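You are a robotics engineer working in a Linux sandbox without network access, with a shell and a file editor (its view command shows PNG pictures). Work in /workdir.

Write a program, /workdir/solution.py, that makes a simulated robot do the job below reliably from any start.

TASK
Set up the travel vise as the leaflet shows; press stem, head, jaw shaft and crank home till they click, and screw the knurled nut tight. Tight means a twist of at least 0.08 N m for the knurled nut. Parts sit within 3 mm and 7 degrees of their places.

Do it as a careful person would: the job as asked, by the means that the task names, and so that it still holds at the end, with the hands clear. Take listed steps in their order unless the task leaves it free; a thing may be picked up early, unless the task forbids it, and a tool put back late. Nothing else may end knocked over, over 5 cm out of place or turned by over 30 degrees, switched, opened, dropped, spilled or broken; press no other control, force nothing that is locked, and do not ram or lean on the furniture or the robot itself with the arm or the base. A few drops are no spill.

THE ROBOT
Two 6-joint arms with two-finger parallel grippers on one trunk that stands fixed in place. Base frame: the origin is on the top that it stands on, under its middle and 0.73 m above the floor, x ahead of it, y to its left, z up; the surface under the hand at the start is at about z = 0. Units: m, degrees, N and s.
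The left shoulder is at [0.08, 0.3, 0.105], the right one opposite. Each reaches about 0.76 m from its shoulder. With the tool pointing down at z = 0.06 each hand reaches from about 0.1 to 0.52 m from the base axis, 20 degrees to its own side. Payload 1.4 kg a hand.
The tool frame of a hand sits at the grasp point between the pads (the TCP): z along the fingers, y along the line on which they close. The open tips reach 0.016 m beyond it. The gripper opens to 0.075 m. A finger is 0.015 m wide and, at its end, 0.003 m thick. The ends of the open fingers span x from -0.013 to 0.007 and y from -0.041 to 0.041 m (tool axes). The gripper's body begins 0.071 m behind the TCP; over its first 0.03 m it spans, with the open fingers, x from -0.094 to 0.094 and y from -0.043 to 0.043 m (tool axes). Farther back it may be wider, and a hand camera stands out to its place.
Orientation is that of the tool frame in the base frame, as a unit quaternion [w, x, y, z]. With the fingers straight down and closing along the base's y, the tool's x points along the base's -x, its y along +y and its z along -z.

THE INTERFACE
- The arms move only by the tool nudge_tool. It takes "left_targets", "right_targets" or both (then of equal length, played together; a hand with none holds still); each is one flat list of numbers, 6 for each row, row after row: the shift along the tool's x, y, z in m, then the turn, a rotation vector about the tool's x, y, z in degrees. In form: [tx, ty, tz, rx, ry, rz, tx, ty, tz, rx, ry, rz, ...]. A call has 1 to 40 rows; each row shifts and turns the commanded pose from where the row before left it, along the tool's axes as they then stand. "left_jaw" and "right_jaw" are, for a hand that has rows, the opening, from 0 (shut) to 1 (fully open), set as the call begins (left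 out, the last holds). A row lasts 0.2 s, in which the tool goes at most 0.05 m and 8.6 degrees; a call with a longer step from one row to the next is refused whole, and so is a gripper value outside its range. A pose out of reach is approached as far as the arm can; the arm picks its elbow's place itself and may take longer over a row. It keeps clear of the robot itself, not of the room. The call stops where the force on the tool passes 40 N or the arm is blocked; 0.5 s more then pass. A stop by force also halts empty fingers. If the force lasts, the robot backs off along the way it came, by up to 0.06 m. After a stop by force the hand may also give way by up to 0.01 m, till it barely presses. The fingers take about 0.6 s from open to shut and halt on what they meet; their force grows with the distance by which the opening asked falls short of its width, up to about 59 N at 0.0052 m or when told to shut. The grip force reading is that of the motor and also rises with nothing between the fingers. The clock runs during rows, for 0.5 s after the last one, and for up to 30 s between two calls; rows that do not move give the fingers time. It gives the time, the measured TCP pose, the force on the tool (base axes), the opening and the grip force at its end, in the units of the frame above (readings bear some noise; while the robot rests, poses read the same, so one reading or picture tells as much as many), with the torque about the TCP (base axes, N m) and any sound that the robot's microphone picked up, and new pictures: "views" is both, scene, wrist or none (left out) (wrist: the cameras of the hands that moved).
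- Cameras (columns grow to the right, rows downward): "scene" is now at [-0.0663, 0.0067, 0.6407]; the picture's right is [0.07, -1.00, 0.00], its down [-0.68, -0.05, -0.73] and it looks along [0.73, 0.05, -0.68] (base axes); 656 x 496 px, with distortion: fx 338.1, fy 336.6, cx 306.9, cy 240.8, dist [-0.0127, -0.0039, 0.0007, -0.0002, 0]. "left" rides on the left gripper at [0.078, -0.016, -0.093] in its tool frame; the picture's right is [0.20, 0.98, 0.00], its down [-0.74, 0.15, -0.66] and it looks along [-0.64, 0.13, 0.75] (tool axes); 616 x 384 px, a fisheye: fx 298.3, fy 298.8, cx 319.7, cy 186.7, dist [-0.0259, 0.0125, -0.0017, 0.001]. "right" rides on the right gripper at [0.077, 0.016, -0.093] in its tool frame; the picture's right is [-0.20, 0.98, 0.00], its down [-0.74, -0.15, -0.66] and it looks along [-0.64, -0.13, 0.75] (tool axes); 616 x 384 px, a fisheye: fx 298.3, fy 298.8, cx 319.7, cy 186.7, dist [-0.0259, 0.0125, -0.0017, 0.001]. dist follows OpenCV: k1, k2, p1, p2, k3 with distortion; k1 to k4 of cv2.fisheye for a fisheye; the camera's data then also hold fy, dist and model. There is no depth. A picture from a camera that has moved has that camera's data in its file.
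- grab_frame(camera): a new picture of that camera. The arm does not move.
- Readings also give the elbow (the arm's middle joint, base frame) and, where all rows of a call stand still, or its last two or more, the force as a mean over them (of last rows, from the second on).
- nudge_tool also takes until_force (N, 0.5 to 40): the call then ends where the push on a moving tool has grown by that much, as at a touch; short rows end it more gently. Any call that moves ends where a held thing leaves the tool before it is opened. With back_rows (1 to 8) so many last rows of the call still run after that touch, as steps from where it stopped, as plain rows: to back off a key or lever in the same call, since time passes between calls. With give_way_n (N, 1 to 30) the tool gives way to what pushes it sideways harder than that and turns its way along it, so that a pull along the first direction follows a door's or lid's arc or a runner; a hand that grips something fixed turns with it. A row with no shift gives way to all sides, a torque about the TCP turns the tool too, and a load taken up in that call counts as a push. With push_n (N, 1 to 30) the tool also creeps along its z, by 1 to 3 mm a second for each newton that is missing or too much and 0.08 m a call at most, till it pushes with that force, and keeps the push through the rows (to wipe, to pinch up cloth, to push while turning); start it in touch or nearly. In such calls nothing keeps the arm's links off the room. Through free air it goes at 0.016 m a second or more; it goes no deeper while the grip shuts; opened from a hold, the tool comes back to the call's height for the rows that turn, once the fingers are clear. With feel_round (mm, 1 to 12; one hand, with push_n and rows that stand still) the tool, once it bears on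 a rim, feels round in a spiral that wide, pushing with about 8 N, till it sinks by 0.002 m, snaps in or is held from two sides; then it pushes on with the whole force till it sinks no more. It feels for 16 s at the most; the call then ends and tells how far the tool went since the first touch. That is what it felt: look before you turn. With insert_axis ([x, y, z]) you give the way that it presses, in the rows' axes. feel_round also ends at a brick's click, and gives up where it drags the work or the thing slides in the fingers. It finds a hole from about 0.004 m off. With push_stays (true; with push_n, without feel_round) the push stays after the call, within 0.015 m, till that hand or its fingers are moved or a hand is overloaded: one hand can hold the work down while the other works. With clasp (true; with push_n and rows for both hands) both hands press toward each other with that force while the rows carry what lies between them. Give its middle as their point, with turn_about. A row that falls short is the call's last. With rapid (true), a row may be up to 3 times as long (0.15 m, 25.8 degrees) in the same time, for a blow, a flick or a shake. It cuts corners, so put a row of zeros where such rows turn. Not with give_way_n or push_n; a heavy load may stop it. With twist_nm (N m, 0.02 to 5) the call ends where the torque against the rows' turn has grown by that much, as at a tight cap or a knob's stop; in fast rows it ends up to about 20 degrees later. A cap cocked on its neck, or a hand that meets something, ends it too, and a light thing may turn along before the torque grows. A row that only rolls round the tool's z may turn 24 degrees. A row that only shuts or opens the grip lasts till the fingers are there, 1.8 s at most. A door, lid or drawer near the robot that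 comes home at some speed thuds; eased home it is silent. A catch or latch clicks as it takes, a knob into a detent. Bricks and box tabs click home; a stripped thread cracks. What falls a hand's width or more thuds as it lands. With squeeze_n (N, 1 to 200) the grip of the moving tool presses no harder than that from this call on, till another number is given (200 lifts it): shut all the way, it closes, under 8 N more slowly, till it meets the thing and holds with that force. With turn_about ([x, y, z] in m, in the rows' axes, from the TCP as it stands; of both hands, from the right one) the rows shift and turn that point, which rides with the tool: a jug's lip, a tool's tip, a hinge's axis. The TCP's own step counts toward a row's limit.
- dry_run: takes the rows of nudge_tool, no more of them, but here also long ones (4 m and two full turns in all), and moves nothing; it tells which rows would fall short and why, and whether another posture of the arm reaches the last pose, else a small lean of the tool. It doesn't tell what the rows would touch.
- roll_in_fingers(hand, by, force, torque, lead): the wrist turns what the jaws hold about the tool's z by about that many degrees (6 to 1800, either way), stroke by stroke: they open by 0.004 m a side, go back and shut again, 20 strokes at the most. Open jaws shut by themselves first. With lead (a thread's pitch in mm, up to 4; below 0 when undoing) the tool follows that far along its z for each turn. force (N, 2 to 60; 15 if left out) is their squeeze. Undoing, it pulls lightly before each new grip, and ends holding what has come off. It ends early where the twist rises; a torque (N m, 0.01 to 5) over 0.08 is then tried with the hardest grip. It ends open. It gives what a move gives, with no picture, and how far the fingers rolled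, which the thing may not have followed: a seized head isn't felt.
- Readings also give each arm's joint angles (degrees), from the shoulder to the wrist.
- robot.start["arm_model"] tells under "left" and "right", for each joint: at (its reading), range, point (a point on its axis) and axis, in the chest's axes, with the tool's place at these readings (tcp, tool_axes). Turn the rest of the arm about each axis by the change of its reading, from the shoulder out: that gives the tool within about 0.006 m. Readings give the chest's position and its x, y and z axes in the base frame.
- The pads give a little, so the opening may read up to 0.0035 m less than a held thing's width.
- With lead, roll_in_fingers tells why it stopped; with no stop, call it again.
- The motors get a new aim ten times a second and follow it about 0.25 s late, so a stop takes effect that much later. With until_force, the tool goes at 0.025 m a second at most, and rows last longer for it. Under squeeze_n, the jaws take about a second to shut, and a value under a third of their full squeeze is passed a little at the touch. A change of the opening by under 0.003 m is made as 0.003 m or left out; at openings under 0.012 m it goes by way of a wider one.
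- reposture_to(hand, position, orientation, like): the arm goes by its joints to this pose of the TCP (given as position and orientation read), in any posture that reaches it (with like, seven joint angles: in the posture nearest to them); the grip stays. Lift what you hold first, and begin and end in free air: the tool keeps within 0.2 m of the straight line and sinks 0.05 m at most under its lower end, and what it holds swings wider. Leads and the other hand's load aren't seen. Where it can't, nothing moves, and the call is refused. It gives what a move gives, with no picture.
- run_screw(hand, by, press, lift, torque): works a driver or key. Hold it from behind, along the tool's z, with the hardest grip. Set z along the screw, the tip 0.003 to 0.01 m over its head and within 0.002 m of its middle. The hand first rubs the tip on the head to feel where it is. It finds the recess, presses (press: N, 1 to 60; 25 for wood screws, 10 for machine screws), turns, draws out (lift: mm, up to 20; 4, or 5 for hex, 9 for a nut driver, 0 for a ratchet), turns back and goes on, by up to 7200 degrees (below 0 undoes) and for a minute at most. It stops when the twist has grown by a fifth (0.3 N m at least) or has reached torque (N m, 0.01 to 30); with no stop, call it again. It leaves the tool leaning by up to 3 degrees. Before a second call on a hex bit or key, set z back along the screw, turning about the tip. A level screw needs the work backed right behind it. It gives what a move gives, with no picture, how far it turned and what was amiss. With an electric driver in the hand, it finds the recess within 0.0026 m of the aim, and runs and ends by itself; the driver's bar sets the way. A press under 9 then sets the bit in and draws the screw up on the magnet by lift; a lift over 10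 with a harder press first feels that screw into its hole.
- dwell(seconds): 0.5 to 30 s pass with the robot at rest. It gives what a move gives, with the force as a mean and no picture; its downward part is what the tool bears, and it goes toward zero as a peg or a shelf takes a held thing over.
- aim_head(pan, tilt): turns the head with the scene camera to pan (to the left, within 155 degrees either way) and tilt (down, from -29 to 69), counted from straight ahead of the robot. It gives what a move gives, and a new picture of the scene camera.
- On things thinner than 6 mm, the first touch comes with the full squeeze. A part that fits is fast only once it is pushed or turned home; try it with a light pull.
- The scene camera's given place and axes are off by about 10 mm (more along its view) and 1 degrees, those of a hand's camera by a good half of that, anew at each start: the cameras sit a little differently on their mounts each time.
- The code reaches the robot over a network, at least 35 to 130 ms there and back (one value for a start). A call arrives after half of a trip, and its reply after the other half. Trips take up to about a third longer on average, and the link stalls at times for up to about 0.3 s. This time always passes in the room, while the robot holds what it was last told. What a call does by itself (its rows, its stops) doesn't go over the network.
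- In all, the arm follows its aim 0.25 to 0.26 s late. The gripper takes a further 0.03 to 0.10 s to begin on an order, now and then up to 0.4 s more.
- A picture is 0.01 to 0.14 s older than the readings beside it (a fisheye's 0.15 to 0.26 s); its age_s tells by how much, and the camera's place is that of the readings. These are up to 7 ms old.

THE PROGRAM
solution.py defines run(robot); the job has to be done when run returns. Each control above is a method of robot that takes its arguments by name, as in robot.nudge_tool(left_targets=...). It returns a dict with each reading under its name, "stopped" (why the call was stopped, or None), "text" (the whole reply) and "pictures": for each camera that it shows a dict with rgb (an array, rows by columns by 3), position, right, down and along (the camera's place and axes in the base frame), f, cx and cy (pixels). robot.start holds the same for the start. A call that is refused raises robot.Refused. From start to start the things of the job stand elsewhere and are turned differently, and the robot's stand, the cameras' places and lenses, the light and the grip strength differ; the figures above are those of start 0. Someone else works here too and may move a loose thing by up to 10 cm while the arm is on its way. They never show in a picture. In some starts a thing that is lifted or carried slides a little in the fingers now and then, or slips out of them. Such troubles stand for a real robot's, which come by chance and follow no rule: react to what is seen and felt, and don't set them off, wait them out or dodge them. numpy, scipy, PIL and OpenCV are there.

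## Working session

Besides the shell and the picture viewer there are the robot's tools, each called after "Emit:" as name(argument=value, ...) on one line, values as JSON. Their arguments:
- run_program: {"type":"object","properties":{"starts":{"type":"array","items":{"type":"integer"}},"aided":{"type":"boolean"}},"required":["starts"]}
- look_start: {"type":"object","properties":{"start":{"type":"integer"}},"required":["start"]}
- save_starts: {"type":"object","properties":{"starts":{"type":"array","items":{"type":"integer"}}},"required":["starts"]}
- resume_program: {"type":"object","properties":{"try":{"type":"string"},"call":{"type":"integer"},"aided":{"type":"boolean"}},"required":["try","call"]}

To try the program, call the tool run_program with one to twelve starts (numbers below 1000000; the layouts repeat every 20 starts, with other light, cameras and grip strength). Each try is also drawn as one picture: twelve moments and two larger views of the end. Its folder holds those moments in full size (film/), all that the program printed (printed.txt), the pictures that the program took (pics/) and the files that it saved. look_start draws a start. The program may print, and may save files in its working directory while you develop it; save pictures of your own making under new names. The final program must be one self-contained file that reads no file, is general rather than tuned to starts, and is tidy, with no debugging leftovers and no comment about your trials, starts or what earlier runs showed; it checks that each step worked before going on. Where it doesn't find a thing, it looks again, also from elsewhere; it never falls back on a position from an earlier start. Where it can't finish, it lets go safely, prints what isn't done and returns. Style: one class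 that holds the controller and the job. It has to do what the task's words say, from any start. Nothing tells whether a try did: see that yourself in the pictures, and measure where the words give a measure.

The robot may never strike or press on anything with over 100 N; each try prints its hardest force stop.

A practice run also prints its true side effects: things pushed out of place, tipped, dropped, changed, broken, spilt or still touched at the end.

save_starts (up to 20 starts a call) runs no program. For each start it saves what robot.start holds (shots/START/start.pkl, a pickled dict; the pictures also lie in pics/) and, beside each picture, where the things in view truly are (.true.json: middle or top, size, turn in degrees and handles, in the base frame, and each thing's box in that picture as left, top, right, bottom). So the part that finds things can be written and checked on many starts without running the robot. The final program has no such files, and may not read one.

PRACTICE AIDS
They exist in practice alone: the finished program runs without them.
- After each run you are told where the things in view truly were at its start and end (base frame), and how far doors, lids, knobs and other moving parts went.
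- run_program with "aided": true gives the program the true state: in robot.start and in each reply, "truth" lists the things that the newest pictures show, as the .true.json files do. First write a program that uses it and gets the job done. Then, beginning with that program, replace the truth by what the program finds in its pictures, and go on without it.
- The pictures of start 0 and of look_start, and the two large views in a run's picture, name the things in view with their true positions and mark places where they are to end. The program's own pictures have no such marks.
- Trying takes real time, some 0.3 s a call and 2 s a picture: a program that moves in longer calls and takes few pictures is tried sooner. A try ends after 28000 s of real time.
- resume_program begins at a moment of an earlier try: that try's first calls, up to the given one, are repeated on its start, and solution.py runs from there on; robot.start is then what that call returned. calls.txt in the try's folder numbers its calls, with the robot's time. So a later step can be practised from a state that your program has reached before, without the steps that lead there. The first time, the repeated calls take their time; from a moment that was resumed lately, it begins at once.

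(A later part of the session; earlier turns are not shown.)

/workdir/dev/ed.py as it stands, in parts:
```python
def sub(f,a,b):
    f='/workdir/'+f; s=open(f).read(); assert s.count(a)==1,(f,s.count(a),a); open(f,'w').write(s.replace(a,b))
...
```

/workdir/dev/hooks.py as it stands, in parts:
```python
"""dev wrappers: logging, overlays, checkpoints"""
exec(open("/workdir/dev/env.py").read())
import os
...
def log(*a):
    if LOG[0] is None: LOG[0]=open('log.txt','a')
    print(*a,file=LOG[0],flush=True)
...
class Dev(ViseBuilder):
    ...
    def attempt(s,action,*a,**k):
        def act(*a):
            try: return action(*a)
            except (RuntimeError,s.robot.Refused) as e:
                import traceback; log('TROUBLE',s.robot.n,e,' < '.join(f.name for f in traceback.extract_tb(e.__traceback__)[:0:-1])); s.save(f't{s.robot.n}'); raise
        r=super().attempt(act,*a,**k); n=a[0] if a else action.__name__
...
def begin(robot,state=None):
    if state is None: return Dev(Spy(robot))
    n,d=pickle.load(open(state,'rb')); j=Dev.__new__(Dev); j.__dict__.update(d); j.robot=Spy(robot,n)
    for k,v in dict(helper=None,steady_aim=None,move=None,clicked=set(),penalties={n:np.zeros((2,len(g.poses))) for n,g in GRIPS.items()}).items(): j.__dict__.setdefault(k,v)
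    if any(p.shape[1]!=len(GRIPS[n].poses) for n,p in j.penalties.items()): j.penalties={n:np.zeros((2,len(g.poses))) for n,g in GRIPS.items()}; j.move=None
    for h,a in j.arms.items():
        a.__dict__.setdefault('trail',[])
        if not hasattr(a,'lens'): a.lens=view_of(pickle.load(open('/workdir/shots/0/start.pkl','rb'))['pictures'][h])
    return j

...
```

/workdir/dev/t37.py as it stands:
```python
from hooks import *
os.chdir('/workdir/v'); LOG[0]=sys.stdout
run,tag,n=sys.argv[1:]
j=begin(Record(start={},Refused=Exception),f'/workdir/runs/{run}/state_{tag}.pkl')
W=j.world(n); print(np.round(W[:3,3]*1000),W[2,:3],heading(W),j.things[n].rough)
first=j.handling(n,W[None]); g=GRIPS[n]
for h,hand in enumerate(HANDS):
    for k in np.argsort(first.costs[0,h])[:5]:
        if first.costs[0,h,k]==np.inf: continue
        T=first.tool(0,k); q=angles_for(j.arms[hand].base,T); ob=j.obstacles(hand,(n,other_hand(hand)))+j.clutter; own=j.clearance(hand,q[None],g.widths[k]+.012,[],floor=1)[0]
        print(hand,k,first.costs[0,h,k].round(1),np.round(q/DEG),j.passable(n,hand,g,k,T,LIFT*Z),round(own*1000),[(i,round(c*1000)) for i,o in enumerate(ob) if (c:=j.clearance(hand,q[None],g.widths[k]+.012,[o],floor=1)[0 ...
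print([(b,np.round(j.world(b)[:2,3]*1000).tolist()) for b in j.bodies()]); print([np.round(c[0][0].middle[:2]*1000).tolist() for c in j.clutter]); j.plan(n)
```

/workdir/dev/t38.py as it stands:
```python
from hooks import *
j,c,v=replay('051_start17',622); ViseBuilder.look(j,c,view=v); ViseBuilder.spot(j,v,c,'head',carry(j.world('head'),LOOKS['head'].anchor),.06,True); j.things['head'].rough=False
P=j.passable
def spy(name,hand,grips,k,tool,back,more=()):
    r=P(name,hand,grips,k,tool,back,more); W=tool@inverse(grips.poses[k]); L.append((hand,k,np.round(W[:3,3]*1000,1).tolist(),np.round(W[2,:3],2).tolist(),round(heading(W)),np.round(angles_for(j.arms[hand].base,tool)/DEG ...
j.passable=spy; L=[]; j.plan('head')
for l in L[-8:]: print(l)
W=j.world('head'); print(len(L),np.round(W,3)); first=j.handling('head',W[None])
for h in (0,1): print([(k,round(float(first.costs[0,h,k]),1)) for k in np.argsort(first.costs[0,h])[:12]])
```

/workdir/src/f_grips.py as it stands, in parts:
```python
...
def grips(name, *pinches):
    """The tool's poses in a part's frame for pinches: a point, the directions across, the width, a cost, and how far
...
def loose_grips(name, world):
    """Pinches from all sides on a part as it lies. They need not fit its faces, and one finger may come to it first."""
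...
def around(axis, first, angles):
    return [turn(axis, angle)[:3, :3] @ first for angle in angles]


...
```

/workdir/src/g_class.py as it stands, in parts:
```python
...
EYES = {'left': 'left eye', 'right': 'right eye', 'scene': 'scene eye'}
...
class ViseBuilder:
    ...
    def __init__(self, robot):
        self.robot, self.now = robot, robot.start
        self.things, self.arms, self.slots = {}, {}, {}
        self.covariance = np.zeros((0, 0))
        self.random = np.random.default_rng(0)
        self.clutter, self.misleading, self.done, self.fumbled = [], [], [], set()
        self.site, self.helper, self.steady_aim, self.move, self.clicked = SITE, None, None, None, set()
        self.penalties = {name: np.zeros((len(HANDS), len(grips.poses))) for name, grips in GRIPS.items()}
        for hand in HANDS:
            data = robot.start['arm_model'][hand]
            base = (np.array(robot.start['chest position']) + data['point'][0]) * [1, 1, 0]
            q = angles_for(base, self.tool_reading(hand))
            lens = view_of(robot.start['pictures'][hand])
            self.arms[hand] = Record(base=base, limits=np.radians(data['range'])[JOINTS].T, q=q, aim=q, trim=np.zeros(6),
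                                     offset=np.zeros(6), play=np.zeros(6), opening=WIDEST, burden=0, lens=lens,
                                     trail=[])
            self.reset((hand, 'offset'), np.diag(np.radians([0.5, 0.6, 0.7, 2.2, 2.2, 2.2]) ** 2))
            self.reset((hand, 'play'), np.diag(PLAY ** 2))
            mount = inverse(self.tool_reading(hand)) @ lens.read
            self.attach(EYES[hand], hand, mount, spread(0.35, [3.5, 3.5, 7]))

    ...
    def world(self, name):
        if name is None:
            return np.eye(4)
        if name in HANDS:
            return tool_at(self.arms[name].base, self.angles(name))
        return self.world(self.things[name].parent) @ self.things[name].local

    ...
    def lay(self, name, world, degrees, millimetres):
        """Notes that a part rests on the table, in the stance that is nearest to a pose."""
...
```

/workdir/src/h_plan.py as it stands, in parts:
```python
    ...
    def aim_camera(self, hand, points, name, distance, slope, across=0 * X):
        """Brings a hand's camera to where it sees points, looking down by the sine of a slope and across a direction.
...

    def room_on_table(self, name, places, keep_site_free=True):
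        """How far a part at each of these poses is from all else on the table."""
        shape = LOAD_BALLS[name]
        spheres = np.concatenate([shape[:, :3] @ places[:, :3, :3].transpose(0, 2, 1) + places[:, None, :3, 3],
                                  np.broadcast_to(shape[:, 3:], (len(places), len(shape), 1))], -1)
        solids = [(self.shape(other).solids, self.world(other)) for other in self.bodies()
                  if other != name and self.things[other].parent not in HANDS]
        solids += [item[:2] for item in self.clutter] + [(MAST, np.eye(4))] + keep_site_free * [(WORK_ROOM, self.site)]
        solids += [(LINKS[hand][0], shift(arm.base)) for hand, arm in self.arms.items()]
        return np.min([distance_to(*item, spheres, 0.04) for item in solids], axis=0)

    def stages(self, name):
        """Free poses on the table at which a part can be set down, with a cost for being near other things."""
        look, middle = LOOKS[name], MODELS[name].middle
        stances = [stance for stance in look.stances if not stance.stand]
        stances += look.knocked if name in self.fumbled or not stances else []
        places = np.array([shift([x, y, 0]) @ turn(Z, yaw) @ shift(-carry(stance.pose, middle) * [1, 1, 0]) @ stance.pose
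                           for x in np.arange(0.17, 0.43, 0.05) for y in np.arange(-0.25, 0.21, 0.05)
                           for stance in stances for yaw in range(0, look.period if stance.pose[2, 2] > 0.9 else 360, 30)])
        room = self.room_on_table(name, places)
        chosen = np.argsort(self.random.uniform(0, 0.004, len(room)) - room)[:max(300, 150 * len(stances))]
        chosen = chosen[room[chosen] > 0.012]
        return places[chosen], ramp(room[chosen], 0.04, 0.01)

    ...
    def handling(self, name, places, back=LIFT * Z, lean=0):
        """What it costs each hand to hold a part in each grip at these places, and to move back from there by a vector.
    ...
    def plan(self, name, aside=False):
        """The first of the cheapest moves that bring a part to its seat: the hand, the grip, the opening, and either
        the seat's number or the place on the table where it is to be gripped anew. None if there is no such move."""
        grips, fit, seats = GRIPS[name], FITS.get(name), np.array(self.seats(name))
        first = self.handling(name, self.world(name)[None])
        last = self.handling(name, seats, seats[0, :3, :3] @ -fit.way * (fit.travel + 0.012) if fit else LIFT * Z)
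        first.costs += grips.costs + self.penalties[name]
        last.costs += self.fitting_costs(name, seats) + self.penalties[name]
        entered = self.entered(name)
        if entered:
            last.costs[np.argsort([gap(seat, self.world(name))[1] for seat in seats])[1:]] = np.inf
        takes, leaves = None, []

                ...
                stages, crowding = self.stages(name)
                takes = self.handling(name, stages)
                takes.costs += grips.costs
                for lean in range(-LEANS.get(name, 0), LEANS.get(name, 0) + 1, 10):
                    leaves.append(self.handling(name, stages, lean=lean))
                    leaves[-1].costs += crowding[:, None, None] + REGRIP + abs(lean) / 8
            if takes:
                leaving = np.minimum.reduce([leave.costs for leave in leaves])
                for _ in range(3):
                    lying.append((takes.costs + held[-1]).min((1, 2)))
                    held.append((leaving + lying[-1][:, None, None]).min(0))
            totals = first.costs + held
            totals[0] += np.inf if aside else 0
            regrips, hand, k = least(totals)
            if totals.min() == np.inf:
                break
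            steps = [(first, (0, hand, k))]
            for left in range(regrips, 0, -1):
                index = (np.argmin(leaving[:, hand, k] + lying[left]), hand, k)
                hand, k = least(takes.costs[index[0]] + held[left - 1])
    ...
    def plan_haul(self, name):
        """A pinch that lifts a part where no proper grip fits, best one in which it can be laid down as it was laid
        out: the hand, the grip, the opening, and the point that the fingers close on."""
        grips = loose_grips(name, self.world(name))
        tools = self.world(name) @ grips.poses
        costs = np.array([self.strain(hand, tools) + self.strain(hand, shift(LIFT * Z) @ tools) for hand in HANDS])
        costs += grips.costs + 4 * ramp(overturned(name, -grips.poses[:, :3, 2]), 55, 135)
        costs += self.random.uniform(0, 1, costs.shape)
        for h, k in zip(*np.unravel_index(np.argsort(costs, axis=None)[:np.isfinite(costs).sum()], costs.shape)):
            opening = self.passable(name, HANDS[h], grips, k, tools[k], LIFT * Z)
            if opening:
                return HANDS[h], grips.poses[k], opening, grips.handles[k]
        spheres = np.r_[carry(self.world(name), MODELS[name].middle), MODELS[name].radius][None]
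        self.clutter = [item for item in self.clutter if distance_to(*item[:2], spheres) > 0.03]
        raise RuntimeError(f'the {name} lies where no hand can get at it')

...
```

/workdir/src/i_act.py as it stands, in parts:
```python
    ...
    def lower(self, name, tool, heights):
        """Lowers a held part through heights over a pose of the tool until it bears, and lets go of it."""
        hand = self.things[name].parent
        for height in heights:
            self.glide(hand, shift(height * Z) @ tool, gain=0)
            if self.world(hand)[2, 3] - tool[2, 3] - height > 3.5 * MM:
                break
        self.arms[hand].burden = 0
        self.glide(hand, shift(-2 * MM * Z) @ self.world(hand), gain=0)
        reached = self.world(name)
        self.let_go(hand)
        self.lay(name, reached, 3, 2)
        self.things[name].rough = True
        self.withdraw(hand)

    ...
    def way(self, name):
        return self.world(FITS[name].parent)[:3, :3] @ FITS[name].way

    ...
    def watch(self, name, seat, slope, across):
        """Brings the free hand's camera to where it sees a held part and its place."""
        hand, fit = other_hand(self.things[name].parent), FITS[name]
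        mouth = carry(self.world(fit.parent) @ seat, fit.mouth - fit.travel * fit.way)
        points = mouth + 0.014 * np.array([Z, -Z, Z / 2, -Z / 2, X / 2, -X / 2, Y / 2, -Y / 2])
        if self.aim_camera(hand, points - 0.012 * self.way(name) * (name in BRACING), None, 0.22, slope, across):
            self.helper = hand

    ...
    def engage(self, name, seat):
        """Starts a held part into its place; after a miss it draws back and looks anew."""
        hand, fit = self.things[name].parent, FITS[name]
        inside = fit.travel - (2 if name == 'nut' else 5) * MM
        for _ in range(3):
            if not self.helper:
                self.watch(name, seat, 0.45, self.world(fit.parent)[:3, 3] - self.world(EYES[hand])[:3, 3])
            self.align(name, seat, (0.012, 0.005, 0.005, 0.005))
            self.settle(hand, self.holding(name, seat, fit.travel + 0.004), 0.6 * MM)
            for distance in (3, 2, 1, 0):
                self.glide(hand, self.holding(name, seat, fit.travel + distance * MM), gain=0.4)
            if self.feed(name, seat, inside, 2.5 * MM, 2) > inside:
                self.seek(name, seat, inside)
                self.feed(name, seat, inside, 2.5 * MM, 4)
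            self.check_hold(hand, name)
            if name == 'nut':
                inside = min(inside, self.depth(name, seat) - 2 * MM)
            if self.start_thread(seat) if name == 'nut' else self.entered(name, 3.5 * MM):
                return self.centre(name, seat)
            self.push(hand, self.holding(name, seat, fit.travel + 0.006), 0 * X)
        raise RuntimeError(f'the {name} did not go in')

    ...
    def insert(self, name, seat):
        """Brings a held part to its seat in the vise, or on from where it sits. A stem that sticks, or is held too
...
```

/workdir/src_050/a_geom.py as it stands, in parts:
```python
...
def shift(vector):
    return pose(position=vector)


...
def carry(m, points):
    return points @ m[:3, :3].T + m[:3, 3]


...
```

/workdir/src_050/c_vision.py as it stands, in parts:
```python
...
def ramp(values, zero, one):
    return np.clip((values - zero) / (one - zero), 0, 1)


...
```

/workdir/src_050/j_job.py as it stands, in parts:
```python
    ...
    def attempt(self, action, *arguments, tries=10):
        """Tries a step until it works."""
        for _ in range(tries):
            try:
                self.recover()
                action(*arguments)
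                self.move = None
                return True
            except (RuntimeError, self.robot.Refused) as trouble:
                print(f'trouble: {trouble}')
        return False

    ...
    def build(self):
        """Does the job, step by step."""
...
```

```bash
cd /workdir; cat > /tmp/e1.py <<'F'
import sys; sys.path.insert(0,'/workdir/dev')
from ed import *
sub('src/h_plan.py','''    def room_on_table(''','''    def lying(self, name):
        """The pose of a part to plan with: clear of the table, even if it seems to reach into it."""
        return shift(max(0.7 * MM - carry(self.world(name), HULLS[name])[:, 2].min(), 0) * Z) @ self.world(name)

    def room_on_table(''')
sub('src/h_plan.py',"first = self.handling(name, self.world(name)[None])","first = self.handling(name, self.lying(name)[None])")
sub('src/h_plan.py',"""        grips = loose_grips(name, self.world(name))
        tools = self.world(name) @ grips.poses""","""        grips = loose_grips(name, self.lying(name))
        tools = self.lying(name) @ grips.poses""")
sub('src/h_plan.py','''with a cost for being near other things."""''','''with a cost for being near other things or
        near where it was set down before."""''')
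sub('src/h_plan.py',"""        return places[chosen], ramp(room[chosen], 0.04, 0.01)""","""        middles = places[chosen, :3] @ np.r_[middle, 1]
        used = sum(np.linalg.norm(middles - point, axis=1) < 0.06 for point in self.staged[name])
        return places[chosen], ramp(room[chosen], 0.04, 0.01) + used""")
sub('src/g_class.py',"""        self.penalties = {name""","""        self.staged = {name: [] for name in LOOKS}
        self.penalties = {name""")
sub('src/i_act.py',"""        self.lay(name, reached, 3, 2)
""","""        self.lay(name, reached, 3, 2)
        self.staged[name].append(carry(reached, MODELS[name].middle))
""")
sub('src/i_act.py',"""        if self.aim_camera(hand, points - 0.012 * self.way(name) * (name in BRACING), None, 0.22, slope, across):
""","""        spots = MODELS[name].spots[np.linalg.norm(MODELS[name].spots - fit.mouth, axis=1) < 0.025]
        points = np.vstack([points, carry(self.world(name), spots[::len(spots) // 8 + 1])])
        if self.aim_camera(hand, points, name, 0.22, slope, across):
""")
sub('src/i_act.py',"""        for _ in range(3):
            if not self.helper:
                self.watch(name, seat, 0.45, self.world(fit.parent)[:3, 3] - self.world(EYES[hand])[:3, 3])
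""","""        for across in around(Z, self.world(fit.parent)[:3, 3] - self.world(EYES[hand])[:3, 3], (0, 50, -50)):
            if name not in BRACING:
                self.watch(name, seat, 0.45, across)
""")
sub('src/i_act.py',"after a miss it draws back and looks anew.","after a miss it draws back and is looked at from another side.")
sub('src/j_job.py',"except (RuntimeError, self.robot.Refused) as trouble:","except Exception as trouble:")
sub('dev/hooks.py',"""            except (RuntimeError,s.robot.Refused) as e:
                import traceback; log('TROUBLE',s.robot.n,e,""","""            except Exception as e:
                import traceback; log('TROUBLE',s.robot.n,e if isinstance(e,RuntimeError) else 'BUG '+repr(e)+str(traceback.extract_tb(e.__traceback__)[-1].line),""")
sub('dev/hooks.py',"""        except (RuntimeError,s.robot.Refused) as e:
            import traceback; log('TROUBLE in recover',s.robot.n,e,""","""        except Exception as e:
            import traceback; log('TROUBLE in recover',s.robot.n,e if isinstance(e,RuntimeError) else 'BUG '+repr(e)+str(traceback.extract_tb(e.__traceback__)[-1].line),""")
sub('dev/hooks.py',"dict(helper=None,","dict(staged={n:[] for n in LOOKS},helper=None,")
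F
python /tmp/e1.py; cd dev; python t38.py | head -1;  python t37.py 051_start12 shaft crank | tail -1; sed -n '/checkpoint t375/,/checkpoint screenheld/p' ../runs/051_start16/log.txt | grep -v "^ jaw\|^ look" | cut -c1-170
```

```text
PLAN head right grip 131 seat None cost 7.3 open 65 q [58.0, 44.0, 74.0, 27.0, 70.0, -26.0] -> [58.0, 46.0, 77.0, 60.0, 50.0, 87.0] [171.0, 151.0, 29.0] 1.6s
PLAN crank left grip 10 seat 0 cost 0.2 open 44 q [-37.0, 38.0, 81.0, 64.0, 100.0, -69.0] -> [-65.0, -30.0, 159.0, -29.0, 102.0, 2.0] [181.0, -40.0, 134.0] 0.0s
== checkpoint t375 call 375 t 501.9 offs [[-0.7, -0.2, 0.1, -1.7, 0.1, 0.6], [-2.2, 0.6, -0.4, 1.5, 0.0, 0.5]]
 spot 380 scene screen True scre 85 d1.1,0.1 at [376.8, -193.6, 21.9] yaw -21.1 err [1.8, -6.6, -1.1] tyaw -20.0 tilt 90 0.9s
 spot 382 right screen True scre 84 d4.9,1.2 at [375.8, -197.6, 20.1] yaw -22.4 err [0.8, -10.6, -2.9] tyaw -20.0 tilt 90 0.8s
PLAN screen NONE
 spot 411 right screen True scre 86 d1.2,1.2 at [421.5, -251.2, 21.5] yaw -63.4 err [-2.5, -11.2, -1.5] tyaw -62.0 tilt 90 1.9s
PLAN screen NONE
 spot 446 right screen True scre 83 d1.0,3.2 at [421.4, -49.3, 30.4] yaw -149.2 err [5.4, -11.3, 0.4] tyaw -147.0 tilt 90 1.9s
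PLAN screen left grip 77 seat None cost 12.8 open 38 q [-34.0, 37.0, 74.0, 43.0, 105.0, 21.0] -> [-42.0, 48.0, 54.0, 57.0, 112.0, 44.0] [426.0, -67.0, 50.0] 6.9s
 spot 485 right screen True scre 87 d3.5,1.1 at [369.0, -101.2, 27.9] yaw 179.3 err [-0.0, -7.2, -2.1] tyaw -178.0 tilt 90 1.7s
PLAN screen right grip 67 seat None cost 7.7 open 38 q [17.0, 22.0, 101.0, 37.0, 44.0, -64.0] -> [30.0, 31.0, 97.0, 52.0, 60.0, 90.0] [333.0, 3.0, 9.0] 3.6s
 spot 517 left screen True scre 81 d5.3,1.7 at [370.8, 45.2, 29.9] yaw 28.4 err [1.8, -4.8, -3.1] tyaw 30.0 tilt 0 0.8s
PLAN screen left grip 111 seat 0 cost 2.0 open 28 q [-40.0, 20.0, 97.0, 52.0, 63.0, -66.0] -> [-66.0, 26.0, 71.0, 53.0, 96.0, 10.0] [178.0, -63.0, 82.0] 0.0s
== checkpoint screenheld call 534 t 731.8 offs [[-0.8, -0.3, 0.2, -1.7, 0.0, 0.6], [-2.3, 0.5, -0.2, 1.5, -0.1, 0.5]]Exception ignored on flushing sys.stdout:
BrokenPipeError: [Errno 32] Broken pipe
```

```bash
cd /workdir; cp -r src src_052; cat > dev/rdrop.sh <<'F'
#!/bin/bash
# rdrop.sh K : K random forced drops a start
cat > /workdir/solution.py <<G
import sys; sys.path.insert(0,'/workdir/dev')
from hooks import *
def run(robot):
    s=int(os.getcwd().split('start')[-1]); r=np.random.default_rng(s); names=['pedestal',*FITS]
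    j=begin(robot); j.drops={names[(s*$1+k)%9]:[r.uniform(.3,1)] for k in range($1)}; log('drops',j.drops)
    j.build()
G
F
bash dev/rdrop.sh 4; rm -rf runs/0[0-3]*/pics runs/04*/pics; df -h . | tail -1
```

```text
/dev/vda        252G  7.9G   74G  10% /
```

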